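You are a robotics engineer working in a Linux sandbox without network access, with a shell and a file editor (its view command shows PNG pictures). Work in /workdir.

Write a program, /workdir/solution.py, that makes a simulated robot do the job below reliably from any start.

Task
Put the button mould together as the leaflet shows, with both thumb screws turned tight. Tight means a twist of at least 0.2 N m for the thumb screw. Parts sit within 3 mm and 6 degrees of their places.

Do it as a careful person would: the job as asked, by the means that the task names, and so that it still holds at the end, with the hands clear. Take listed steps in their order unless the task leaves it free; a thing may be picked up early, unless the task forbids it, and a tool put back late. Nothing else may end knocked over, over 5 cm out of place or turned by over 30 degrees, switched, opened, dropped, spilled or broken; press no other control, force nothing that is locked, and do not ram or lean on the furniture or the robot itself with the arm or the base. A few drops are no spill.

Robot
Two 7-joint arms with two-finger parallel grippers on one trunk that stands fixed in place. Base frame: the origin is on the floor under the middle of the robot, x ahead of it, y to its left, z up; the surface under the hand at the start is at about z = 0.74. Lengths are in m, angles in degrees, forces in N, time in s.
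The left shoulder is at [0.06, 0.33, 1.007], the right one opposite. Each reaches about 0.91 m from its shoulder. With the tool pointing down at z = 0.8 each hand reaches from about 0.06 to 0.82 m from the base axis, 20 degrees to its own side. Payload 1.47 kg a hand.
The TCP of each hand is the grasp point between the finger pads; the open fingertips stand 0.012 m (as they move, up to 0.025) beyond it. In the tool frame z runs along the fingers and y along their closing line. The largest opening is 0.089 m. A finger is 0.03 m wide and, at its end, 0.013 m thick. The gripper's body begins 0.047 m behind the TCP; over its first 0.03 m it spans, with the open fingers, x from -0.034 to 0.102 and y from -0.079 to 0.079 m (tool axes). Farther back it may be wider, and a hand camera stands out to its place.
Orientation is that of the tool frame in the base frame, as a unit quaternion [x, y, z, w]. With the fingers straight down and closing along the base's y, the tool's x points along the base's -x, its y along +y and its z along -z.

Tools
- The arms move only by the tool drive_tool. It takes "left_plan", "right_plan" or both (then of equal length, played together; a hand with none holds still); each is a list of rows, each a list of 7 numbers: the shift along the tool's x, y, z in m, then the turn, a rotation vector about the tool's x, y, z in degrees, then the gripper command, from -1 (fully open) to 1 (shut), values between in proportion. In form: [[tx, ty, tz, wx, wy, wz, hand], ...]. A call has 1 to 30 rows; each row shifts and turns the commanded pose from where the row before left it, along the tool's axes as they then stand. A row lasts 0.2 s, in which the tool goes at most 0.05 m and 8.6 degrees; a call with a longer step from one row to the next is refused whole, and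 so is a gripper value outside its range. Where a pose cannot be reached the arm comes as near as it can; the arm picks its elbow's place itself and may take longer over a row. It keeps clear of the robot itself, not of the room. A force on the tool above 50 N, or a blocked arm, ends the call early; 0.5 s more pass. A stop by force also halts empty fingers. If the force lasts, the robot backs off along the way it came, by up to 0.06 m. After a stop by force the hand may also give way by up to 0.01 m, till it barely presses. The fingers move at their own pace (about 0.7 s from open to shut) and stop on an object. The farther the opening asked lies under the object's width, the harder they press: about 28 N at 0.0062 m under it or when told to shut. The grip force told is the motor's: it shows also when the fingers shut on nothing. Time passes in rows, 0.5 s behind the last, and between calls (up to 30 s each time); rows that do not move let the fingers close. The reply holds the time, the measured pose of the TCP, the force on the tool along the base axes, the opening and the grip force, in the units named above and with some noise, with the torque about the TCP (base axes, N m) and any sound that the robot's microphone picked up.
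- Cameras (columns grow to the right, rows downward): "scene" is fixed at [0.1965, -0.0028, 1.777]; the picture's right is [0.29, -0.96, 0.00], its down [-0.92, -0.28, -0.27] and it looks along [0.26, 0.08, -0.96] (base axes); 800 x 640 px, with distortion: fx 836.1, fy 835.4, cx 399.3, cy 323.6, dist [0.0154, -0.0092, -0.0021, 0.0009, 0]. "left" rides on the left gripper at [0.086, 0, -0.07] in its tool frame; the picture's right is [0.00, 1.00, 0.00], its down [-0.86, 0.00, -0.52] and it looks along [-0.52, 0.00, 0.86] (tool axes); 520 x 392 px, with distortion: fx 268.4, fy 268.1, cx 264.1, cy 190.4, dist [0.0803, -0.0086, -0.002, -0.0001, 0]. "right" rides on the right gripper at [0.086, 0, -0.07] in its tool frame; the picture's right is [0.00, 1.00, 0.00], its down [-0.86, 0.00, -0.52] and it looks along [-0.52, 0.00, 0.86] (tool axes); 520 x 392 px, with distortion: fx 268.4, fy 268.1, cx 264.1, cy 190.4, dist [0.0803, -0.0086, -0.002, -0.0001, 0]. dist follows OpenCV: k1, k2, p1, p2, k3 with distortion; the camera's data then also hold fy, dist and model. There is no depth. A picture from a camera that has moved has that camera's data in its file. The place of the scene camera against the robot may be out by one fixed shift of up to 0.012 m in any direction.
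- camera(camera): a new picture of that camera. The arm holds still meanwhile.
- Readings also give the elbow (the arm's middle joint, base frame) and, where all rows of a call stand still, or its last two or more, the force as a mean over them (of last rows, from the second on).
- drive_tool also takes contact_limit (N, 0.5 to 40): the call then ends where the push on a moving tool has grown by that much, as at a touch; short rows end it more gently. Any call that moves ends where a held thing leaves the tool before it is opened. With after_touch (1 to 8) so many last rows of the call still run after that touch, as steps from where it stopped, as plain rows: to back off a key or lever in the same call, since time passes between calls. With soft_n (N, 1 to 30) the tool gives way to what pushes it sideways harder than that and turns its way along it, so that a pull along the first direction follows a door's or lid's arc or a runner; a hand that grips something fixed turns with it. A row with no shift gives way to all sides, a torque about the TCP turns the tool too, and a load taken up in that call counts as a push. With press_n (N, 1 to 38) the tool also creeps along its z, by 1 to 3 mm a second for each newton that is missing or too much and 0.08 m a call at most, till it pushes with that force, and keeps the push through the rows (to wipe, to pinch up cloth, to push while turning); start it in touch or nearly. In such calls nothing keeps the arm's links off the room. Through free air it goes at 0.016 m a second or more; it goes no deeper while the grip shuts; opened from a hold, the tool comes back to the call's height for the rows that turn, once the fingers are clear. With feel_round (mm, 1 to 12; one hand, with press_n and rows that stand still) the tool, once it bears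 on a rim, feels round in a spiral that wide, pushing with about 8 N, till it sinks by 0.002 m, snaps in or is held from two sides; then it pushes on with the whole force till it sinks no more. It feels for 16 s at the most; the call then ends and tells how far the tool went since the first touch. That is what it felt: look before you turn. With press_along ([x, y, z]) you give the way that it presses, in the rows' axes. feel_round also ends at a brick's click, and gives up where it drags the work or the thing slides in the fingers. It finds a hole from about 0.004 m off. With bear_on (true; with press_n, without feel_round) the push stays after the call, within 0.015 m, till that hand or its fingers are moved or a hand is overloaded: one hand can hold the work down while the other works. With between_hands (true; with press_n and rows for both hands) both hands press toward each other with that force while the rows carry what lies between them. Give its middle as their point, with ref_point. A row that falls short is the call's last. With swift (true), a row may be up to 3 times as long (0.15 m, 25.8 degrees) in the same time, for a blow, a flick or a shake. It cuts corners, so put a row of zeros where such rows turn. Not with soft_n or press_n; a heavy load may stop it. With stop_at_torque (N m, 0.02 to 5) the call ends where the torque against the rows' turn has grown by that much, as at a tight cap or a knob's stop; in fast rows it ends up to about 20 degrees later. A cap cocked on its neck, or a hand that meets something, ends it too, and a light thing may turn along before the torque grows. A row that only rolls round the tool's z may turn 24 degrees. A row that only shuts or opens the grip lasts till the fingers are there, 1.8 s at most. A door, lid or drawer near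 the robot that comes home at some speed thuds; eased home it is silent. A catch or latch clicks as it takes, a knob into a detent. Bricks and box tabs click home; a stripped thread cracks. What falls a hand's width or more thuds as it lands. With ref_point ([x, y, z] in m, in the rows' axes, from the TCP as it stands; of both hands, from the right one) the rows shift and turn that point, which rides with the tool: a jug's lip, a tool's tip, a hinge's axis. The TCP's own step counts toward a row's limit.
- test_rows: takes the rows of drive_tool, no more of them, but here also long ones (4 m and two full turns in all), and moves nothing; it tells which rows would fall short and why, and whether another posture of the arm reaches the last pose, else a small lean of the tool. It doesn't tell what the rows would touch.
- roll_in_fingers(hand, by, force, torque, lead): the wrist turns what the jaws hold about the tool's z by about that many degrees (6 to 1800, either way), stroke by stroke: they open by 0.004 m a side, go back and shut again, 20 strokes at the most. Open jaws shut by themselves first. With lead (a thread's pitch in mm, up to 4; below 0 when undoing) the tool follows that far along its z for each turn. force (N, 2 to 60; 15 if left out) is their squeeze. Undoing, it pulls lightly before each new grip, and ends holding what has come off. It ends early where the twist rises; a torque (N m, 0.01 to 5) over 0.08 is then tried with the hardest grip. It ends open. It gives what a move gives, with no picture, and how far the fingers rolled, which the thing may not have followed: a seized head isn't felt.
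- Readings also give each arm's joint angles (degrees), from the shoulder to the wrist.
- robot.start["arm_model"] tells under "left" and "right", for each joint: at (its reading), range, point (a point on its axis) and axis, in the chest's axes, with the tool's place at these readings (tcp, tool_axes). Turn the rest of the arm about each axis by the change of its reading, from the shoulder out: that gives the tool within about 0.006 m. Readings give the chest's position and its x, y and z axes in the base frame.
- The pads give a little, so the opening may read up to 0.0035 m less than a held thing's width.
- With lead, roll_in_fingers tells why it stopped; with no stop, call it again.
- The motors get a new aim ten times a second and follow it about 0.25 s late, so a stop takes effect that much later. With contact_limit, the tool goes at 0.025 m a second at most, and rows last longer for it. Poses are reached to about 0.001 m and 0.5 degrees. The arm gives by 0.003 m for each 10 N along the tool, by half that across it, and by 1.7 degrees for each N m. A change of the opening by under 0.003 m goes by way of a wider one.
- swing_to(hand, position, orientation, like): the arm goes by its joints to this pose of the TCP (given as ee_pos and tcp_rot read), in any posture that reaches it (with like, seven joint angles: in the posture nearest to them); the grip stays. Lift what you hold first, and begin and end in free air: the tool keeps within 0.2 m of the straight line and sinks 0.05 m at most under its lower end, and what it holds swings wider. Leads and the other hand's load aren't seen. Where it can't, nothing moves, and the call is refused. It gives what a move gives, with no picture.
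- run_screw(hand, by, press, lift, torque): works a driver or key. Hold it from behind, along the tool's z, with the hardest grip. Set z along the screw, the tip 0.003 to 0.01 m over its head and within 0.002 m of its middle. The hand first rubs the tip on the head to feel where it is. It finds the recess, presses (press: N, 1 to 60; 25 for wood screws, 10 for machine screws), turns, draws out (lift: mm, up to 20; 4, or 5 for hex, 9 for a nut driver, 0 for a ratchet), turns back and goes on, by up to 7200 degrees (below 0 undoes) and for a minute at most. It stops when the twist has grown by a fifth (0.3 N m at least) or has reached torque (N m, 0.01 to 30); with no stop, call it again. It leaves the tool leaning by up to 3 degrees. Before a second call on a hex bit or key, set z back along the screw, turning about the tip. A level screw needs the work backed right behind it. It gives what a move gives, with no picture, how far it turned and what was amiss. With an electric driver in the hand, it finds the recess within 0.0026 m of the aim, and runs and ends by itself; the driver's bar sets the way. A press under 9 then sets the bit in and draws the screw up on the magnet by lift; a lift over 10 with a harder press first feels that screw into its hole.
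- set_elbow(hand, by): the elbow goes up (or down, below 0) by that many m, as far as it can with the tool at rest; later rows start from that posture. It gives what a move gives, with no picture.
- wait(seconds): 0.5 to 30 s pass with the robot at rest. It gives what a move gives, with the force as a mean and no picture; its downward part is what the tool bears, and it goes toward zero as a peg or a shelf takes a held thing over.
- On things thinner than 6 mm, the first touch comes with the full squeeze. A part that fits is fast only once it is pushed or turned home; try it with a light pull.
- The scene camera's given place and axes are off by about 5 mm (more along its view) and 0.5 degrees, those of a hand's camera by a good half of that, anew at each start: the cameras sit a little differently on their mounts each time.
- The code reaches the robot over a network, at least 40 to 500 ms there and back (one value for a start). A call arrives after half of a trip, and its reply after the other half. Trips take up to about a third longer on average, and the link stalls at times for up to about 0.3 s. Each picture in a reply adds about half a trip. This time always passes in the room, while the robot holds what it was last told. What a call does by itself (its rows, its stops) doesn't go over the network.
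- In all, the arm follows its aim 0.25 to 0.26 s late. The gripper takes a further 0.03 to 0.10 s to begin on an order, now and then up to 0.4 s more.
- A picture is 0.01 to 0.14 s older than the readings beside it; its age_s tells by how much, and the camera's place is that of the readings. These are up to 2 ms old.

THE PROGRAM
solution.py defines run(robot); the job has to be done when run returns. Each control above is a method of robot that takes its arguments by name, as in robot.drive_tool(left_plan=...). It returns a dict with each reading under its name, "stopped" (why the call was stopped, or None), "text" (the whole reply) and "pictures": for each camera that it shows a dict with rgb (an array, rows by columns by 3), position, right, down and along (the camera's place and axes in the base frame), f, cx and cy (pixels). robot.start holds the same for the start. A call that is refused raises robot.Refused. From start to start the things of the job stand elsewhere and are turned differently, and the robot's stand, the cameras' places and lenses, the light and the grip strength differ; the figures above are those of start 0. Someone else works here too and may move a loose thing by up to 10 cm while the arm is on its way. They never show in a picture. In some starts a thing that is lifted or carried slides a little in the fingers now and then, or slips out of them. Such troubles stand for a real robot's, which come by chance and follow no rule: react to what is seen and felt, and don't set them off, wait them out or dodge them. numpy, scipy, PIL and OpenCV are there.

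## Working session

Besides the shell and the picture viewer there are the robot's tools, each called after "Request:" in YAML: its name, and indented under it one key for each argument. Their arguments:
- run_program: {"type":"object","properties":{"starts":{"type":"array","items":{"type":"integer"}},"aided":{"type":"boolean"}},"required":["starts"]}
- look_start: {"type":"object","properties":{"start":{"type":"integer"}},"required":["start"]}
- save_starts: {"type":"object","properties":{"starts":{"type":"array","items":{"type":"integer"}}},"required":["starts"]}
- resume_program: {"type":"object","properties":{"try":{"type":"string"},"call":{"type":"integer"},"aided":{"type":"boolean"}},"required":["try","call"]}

Start 0 reads:
time: 0.0
left_ee_pos: [0.4877, 0.3693, 1.0045]
left_tcp_rot: [0.0, 1.0, 0.0, 0.0]
left_force: [-0.2, -0.4, -0.3]
left_ft_torque: [-0.02, 0.01, 0.04]
left_opening: 0.0889
left_gripper_force: 0.1
left_joint angles: [-51.8, -12.5, 42.9, 120.2, 9.1, 69.2, 167.2]
left_elbow: [0.071, 0.2886, 1.302]
right_ee_pos: [0.4546, -0.0865, 1.0496]
right_tcp_rot: [0.0, 1.0, 0.0, 0.0]
right_force: [-0.8, 0.2, -0.5]
right_ft_torque: [0.03, -0.01, -0.01]
right_opening: 0.0887
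right_gripper_force: 0.0
right_joint angles: [26.3, -3.1, 5.2, 106.9, 0.3, 76.3, -148.6]
right_elbow: [0.091, -0.3111, 1.2994]
chest position: [-0.0001, 0.0001, 1.0071]
chest axes: [[1.0, 0.0004, 0.0], [-0.0004, 1.0, 0.0], [0.0, 0.0, 1.0]]
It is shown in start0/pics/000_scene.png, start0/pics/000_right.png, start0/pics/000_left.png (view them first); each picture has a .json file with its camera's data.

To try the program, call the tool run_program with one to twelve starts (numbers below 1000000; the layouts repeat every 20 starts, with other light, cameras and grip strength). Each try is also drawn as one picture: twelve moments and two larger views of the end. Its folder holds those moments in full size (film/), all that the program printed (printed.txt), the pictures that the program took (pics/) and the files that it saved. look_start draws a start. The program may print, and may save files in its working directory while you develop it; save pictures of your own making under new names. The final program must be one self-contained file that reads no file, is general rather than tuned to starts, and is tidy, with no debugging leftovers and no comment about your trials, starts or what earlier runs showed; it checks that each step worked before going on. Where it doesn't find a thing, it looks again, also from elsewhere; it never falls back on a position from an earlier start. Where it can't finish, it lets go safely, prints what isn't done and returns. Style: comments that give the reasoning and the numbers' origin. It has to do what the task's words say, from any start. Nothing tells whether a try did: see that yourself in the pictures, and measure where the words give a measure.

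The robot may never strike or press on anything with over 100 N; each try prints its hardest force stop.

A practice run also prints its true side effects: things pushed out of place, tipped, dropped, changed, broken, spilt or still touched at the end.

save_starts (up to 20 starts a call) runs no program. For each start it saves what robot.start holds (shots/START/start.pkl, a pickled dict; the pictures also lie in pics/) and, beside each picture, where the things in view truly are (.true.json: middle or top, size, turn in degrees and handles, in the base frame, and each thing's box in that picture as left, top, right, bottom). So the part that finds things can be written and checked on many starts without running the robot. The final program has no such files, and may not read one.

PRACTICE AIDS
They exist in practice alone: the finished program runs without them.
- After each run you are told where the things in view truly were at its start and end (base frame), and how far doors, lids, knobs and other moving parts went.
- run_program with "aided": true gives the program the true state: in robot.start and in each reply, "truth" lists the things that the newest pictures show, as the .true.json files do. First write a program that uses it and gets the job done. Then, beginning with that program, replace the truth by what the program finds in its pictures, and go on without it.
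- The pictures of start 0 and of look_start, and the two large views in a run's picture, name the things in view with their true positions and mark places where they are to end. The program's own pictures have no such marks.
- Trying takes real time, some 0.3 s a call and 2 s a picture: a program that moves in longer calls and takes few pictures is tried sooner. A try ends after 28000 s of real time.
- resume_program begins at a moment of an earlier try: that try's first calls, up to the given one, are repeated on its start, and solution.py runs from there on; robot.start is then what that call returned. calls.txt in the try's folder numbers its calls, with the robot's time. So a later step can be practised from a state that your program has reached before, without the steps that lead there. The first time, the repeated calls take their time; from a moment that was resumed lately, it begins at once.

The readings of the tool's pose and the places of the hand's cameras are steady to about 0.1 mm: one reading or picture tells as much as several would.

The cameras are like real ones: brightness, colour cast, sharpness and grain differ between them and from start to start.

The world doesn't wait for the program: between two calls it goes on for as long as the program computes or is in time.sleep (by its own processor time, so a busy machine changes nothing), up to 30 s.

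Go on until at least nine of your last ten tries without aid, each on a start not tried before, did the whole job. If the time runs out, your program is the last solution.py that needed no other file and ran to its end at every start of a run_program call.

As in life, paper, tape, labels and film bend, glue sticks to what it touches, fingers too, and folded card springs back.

```bash
cd /workdir; ls -laR . | head -50; cat start0/pics/*.json; nproc; free -g; python3 -c "import cv2, scipy, numpy; print(cv2.__version__, scipy.__version__, numpy.__version__)"
```

```text
.:
total 16
drwxr-xr-x  4 agent agent 4096 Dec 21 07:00 .
drwxr-xr-x 22 root  root  4096 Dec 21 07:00 ..
drwxr-xr-x  2 agent agent 4096 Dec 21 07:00 pics
drwxr-xr-x  3 agent agent 4096 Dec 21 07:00 start0

./pics:
total 8
drwxr-xr-x 2 agent agent 4096 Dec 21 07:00 .
drwxr-xr-x 4 agent agent 4096 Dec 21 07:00 ..

./start0:
total 12
drwxr-xr-x 3 agent agent 4096 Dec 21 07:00 .
drwxr-xr-x 4 agent agent 4096 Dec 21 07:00 ..
drwxr-xr-x 2 agent agent 4096 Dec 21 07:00 pics

./start0/pics:
total 1176
drwxr-xr-x 2 agent agent   4096 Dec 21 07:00 .
drwxr-xr-x 3 agent agent   4096 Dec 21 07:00 ..
-rw-r--r-- 1 agent agent    272 Jan  1  1970 000_left.json
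-rw-r--r-- 1 agent agent 253258 Jan  1  1970 000_left.png
-rw-r--r-- 1 agent agent    275 Jan  1  1970 000_right.json
-rw-r--r-- 1 agent agent 274437 Jan  1  1970 000_right.png
-rw-r--r-- 1 agent agent    276 Jan  1  1970 000_scene.json
-rw-r--r-- 1 agent agent 647725 Jan  1  1970 000_scene.png
{"position": [0.4016, 0.3693, 1.0744], "right": [0.0006, 1.0, -0.0012], "down": [0.8551, 0.0, 0.5185], "along": [0.5185, -0.0013, -0.8551], "f": 268.4, "cx": 264.1, "cy": 190.4, "fy": 268.1, "dist": [0.0803, -0.0086, -0.002, -0.0001, 0], "model": "radial", "age_s": 0.015}{"position": [0.3691, -0.0851, 1.1192], "right": [0.0004, 1.0, -0.001], "down": [0.8555, 0.0002, 0.5178], "along": [0.5178, -0.0011, -0.8555], "f": 268.4, "cx": 264.1, "cy": 190.4, "fy": 268.1, "dist": [0.0803, -0.0086, -0.002, -0.0001, 0], "model": "radial", "age_s": 0.031}{"position": [0.1965, -0.0028, 1.777], "right": [0.2942, -0.9557, 0.0], "down": [-0.921, -0.2835, -0.2671], "along": [0.2552, 0.0786, -0.9637], "f": 836.1, "cx": 399.3, "cy": 323.6, "fy": 835.4, "dist": [0.0154, -0.0092, -0.0021, 0.0009, 0], "model": "radial", "age_s": 0.046}2
               total        used        free      shared  buff/cache   available
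Mem:               3           0           3           0           0           3
Swap:              0           0           0
4.12.0 1.16.1 2.3.5
```

View /workdir/start0/pics/000_scene.png

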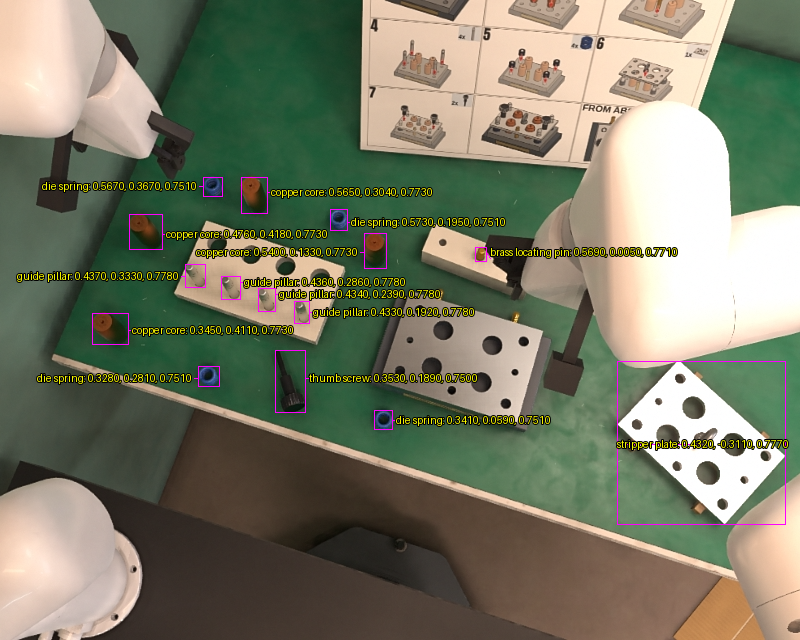

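View /workdir/start0/pics/000_right.png

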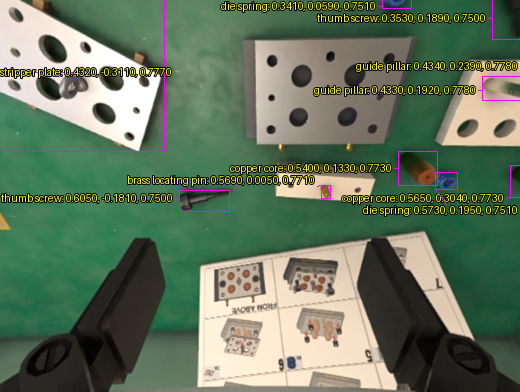

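View /workdir/start0/pics/000_left.png

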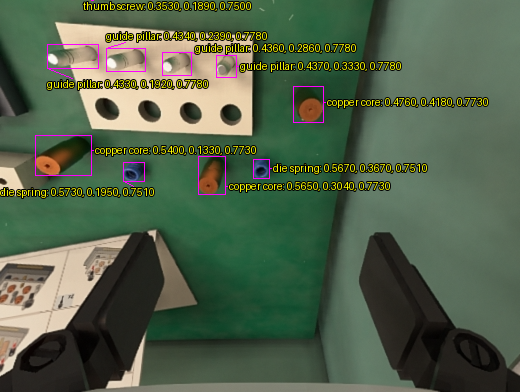

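Request:
save_starts:
  starts: [0,1,2,3,4,5,6,7,8,9,10,11,12,13,14,15,16,17,18,19]

```text
shots/0: start.pkl, pics/000_scene.true.json, pics/000_right.true.json, pics/000_left.true.json
shots/1: start.pkl, pics/000_scene.true.json, pics/000_right.true.json, pics/000_left.true.json
shots/2: start.pkl, pics/000_scene.true.json, pics/000_right.true.json, pics/000_left.true.json
shots/3: start.pkl, pics/000_scene.true.json, pics/000_right.true.json, pics/000_left.true.json
shots/4: start.pkl, pics/000_scene.true.json, pics/000_right.true.json, pics/000_left.true.json
shots/5: start.pkl, pics/000_scene.true.json, pics/000_right.true.json, pics/000_left.true.json
shots/6: start.pkl, pics/000_scene.true.json, pics/000_right.true.json, pics/000_left.true.json
shots/7: start.pkl, pics/000_scene.true.json, pics/000_right.true.json, pics/000_left.true.json
shots/8: start.pkl, pics/000_scene.true.json, pics/000_right.true.json, pics/000_left.true.json
shots/9: start.pkl, pics/000_scene.true.json, pics/000_right.true.json, pics/000_left.true.json
shots/10: start.pkl, pics/000_scene.true.json, pics/000_right.true.json, pics/000_left.true.json
shots/11: start.pkl, pics/000_scene.true.json, pics/000_right.true.json, pics/000_left.true.json
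shots/12: start.pkl, pics/000_scene.true.json, pics/000_right.true.json, pics/000_left.true.json
shots/13: start.pkl, pics/000_scene.true.json, pics/000_right.true.json, pics/000_left.true.json
shots/14: start.pkl, pics/000_scene.true.json, pics/000_right.true.json, pics/000_left.true.json
shots/15: start.pkl, pics/000_scene.true.json, pics/000_right.true.json, pics/000_left.true.json
shots/16: start.pkl, pics/000_scene.true.json, pics/000_right.true.json, pics/000_left.true.json
shots/17: start.pkl, pics/000_scene.true.json, pics/000_right.true.json, pics/000_left.true.json
shots/18: start.pkl, pics/000_scene.true.json, pics/000_right.true.json, pics/000_left.true.json
shots/19: start.pkl, pics/000_scene.true.json, pics/000_right.true.json, pics/000_left.true.json
```

```bash
cd /workdir; ls -R shots/0; cat shots/0/pics/000_scene.true.json; python3 -c "
import pickle
d=pickle.load(open('shots/0/start.pkl','rb'))
for k,v in d.items():
    if k=='pictures':
        for c,p in v.items(): print(c,{kk:(vv if kk!='rgb' else vv.shape) for kk,vv in p.items()})
    else: print(k,repr(v))
"
```

```text
shots/0:
pics
start.pkl

shots/0/pics:
000_left.json
000_left.png
000_left.true.json
000_right.json
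000_right.png
000_right.true.json
000_scene.json
000_scene.png
000_scene.true.json
{"time_s": 0.0, "things": [{"name": "guide pillar", "centre": [0.437, 0.333, 0.778], "size": [0.012, 0.012, 0.076], "yaw": 88.0, "tilt": 0, "foot_top_z": [0.74, 0.816], "box": [185, 264, 205, 287]}, {"name": "copper core", "centre": [0.345, 0.411, 0.773], "size": [0.027, 0.027, 0.067], "yaw": 32.0, "tilt": 0, "foot_top_z": [0.74, 0.807], "box": [92, 313, 128, 344]}, {"name": "die spring", "centre": [0.567, 0.367, 0.751], "size": [0.022, 0.021, 0.022], "yaw": -17.0, "tilt": 0, "foot_top_z": [0.74, 0.762], "box": [203, 177, 222, 196]}, {"name": "guide pillar", "centre": [0.436, 0.286, 0.778], "size": [0.012, 0.012, 0.076], "yaw": 88.0, "tilt": 0, "foot_top_z": [0.74, 0.816], "box": [221, 276, 240, 299]}, {"name": "copper core", "centre": [0.476, 0.418, 0.773], "size": [0.027, 0.027, 0.067], "yaw": 136.0, "tilt": 0, "foot_top_z": [0.74, 0.807], "box": [129, 214, 162, 249]}, {"name": "die spring", "centre": [0.341, 0.059, 0.751], "size": [0.022, 0.021, 0.022], "yaw": -76.0, "tilt": 0, "foot_top_z": [0.74, 0.762], "box": [374, 410, 392, 429]}, {"name": "guide pillar", "centre": [0.434, 0.239, 0.778], "size": [0.012, 0.012, 0.076], "yaw": 88.0, "tilt": 0, "foot_top_z": [0.74, 0.816], "box": [258, 288, 275, 311]}, {"name": "copper core", "centre": [0.565, 0.304, 0.773], "size": [0.027, 0.027, 0.067], "yaw": 81.0, "tilt": 0, "foot_top_z": [0.74, 0.807], "box": [241, 177, 267, 213]}, {"name": "die spring", "centre": [0.573, 0.195, 0.751], "size": [0.022, 0.021, 0.022], "yaw": -153.0, "tilt": 0, "foot_top_z": [0.74, 0.762], "box": [330, 209, 347, 230]}, {"name": "guide pillar", "centre": [0.433, 0.192, 0.778], "size": [0.012, 0.012, 0.076], "yaw": 88.0, "tilt": 0, "foot_top_z": [0.74, 0.816], "box":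 [294, 301, 309, 323]}, {"name": "copper core", "centre": [0.54, 0.133, 0.773], "size": [0.027, 0.027, 0.067], "yaw": 44.0, "tilt": 0, "foot_top_z": [0.74, 0.807], "box": [364, 233, 386, 268]}, {"name": "die spring", "centre": [0.328, 0.281, 0.751], "size": [0.022, 0.021, 0.022], "yaw": 146.0, "tilt": 0, "foot_top_z": [0.74, 0.762], "box": [198, 366, 219, 386]}, {"name": "brass locating pin", "centre": [0.569, 0.005, 0.771], "size": [0.01, 0.01, 0.062], "yaw": 85.0, "tilt": 0, "foot_top_z": [0.74, 0.802], "box": [475, 247, 486, 261]}, {"name": "stripper plate", "centre": [0.432, -0.311, 0.777], "size": [0.164, 0.112, 0.045], "yaw": -118.0, "tilt": 0, "foot_top_z": [0.754, 0.799], "box": [617, 361, 785, 524]}, {"name": "thumb screw", "centre": [0.353, 0.189, 0.75], "size": [0.028, 0.028, 0.08], "yaw": -53.0, "tilt": 81, "foot_top_z": [0.73, 0.77], "box": [275, 350, 305, 412]}, {"name": "thumb screw", "centre": [0.605, -0.181, 0.75], "size": [0.028, 0.028, 0.08], "yaw": 10.0, "tilt": 81, "foot_top_z": [0.73, 0.77]}]}stopped None
text 'time: 0.0\nleft_ee_pos: [0.4877, 0.3693, 1.0045]\nleft_tcp_rot: [0.0, 1.0, 0.0, 0.0]\nleft_force: [-0.2, -0.4, -0.3]\nleft_ft_torque: [-0.02, 0.01, 0.04]\nleft_opening: 0.0889\nleft_gripper_force: 0.1\nleft_joint angles: [-51.8, -12.5, 42.9, 120.2, 9.1, 69.2, 167.2]\nleft_elbow: [0.071, 0.2886, 1.302]\nright_ee_pos: [0.4546, -0.0865, 1.0496]\nright_tcp_rot: [0.0, 1.0, 0.0, 0.0]\nright_force: [-0.8, 0.2, -0.5]\nright_ft_torque: [0.03, -0.01, -0.01]\nright_opening: 0.0887\nright_gripper_force: 0.0\nright_joint angles: [26.3, -3.1, 5.2, 106.9, 0.3, 76.3, -148.6]\nright_elbow: [0.091, -0.3111, 1.2994]\nchest position: [-0.0001, 0.0001, 1.0071]\nchest axes: [[1.0, 0.0004, 0.0], [-0.0004, 1.0, 0.0], [0.0, 0.0, 1.0]]'
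time 0.0
left_ee_pos [0.4877, 0.3693, 1.0045]
left_tcp_rot [0.0, 1.0, 0.0, 0.0]
left_force [-0.2, -0.4, -0.3]
left_ft_torque [-0.02, 0.01, 0.04]
left_opening 0.0889
left_gripper_force 0.1
left_joint angles [-51.8, -12.5, 42.9, 120.2, 9.1, 69.2, 167.2]
left_elbow [0.071, 0.2886, 1.302]
right_ee_pos [0.4546, -0.0865, 1.0496]
right_tcp_rot [0.0, 1.0, 0.0, 0.0]
right_force [-0.8, 0.2, -0.5]
right_ft_torque [0.03, -0.01, -0.01]
right_opening 0.0887
right_gripper_force 0.0
right_joint angles [26.3, -3.1, 5.2, 106.9, 0.3, 76.3, -148.6]
right_elbow [0.091, -0.3111, 1.2994]
chest position [-0.0001, 0.0001, 1.0071]
chest axes [[1.0, 0.0004, 0.0], [-0.0004, 1.0, 0.0], [0.0, 0.0, 1.0]]
scene {'position': array([ 0.1965, -0.0028,  1.777 ]), 'right': array([ 0.2942, -0.9557,  0.    ]), 'down': array([-0.921 , -0.2835, -0.2671]), 'along': array([ 0.2552,  0.0786, -0.9637]), 'f': 836.1, 'cx': 399.3, 'cy': 323.6, 'fy': 835.4, 'dist': array([ 0.0154, -0.0092, -0.0021,  0.0009,  0.    ]), 'model': 'radial', 'age_s': 0.046, 'rgb': (640, 800, 3)}
right {'position': array([ 0.3691, -0.0851,  1.1192]), 'right': array([ 4.e-04,  1.e+00, -1.e-03]), 'down': array([8.555e-01, 2.000e-04, 5.178e-01]), 'along': array([ 0.5178, -0.0011, -0.8555]), 'f': 268.4, 'cx': 264.1, 'cy': 190.4, 'fy': 268.1, 'dist': array([ 0.0803, -0.0086, -0.002 , -0.0001,  0.    ]), 'model': 'radial', 'age_s': 0.031, 'rgb': (392, 520, 3)}
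left {'position': array([0.4016, 0.3693, 1.0744]), 'right': array([ 6.0e-04,  1.0e+00, -1.2e-03]), 'down': array([0.8551, 0.    , 0.5185]), 'along': array([ 0.5185, -0.0013, -0.8551]), 'f': 268.4, 'cx': 264.1, 'cy': 190.4, 'fy': 268.1, 'dist': array([ 0.0803, -0.0086, -0.002 , -0.0001,  0.    ]), 'model': 'radial', 'age_s': 0.015, 'rgb': (392, 520, 3)}
arm_model {'left': {'at': [-51.76, -12.47, 42.92, 120.24, 9.08, 69.17, 167.23], 'range': [[-175.0, 175.0], [-116.0, 118.0], [-175.0, 175.0], [-3.0, 181.0], [-175.0, 175.0], [-95.0, 178.0], [-175.0, 175.0]], 'point': [[0.06, 0.33, 0.0], [0.06, 0.33, 0.0], [0.0208, 0.2803, 0.2861], [0.0722, 0.2877, 0.2944], [0.4136, 0.3525, 0.2443], [0.4136, 0.3525, 0.2443], [0.4878, 0.3692, 0.1473]], 'axis': [[0.0, 0.0, -1.0], [-0.7854, 0.619, 0.0], [0.1337, 0.1696, -0.9764], [-0.1636, 0.9755, 0.147], [-0.9118, -0.2064, 0.3551], [-0.221, 0.9753, -0.0005], [-0.0006, 0.0004, 1.0]], 'slides': [False, False, False, False, False, False, False], 'tcp': [0.4879, 0.3692, -0.0024], 'tool_axes': [[-1.0, 0.0, -0.0006], [0.0, 1.0, -0.0004], [0.0006, -0.0004, -1.0]]}, 'right': {'at': [26.32, -3.13, 5.18, 106.87, 0.29, 76.25, -148.6], 'range': [[-175.0, 175.0], [-116.0, 118.0], [-175.0, 175.0], [-3.0, 181.0], [-175.0, 175.0], [-95.0, 178.0], [-175.0, 175.0]], 'point': [[0.06, -0.33, 0.0], [0.06, -0.33, 0.0], [0.0457, -0.3371, 0.2926], [0.0904, -0.3097, 0.2954], [0.3898, -0.1263, 0.2893], [0.3898, -0.1263, 0.2893], [0.4546, -0.0867, 0.1923]], 'axis': [[0.0, 0.0, 1.0], [-0.4434, 0.8963, 0.0], [-0.049, -0.0242, 0.9985], [-0.5224, 0.8527, -0.0049], [0.8289, 0.5064, -0.2377], [-0.5213, 0.8533, 0.0], [0.0, 0.0, -1.0]], 'slides': [False, False, False, False, False, False, False], 'tcp': [0.4546, -0.0867, 0.0425], 'tool_axes': [[-1.0, -0.0004, 0.0], [-0.0004, 1.0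, 0.0], [0.0, 0.0, -1.0]]}}
```

```bash
cd /workdir; mkdir -p tmp; python3 -c "
import cv2, numpy as np
for g in range(5):
    ims=[cv2.imread(f'shots/{i}/pics/000_scene.png') for i in range(4*g,4*g+4)]
    cv2.imwrite(f'tmp/sc{g}.png',np.vstack([np.hstack(ims[:2]),np.hstack(ims[2:])]))
"
```

```text
(no output)
```

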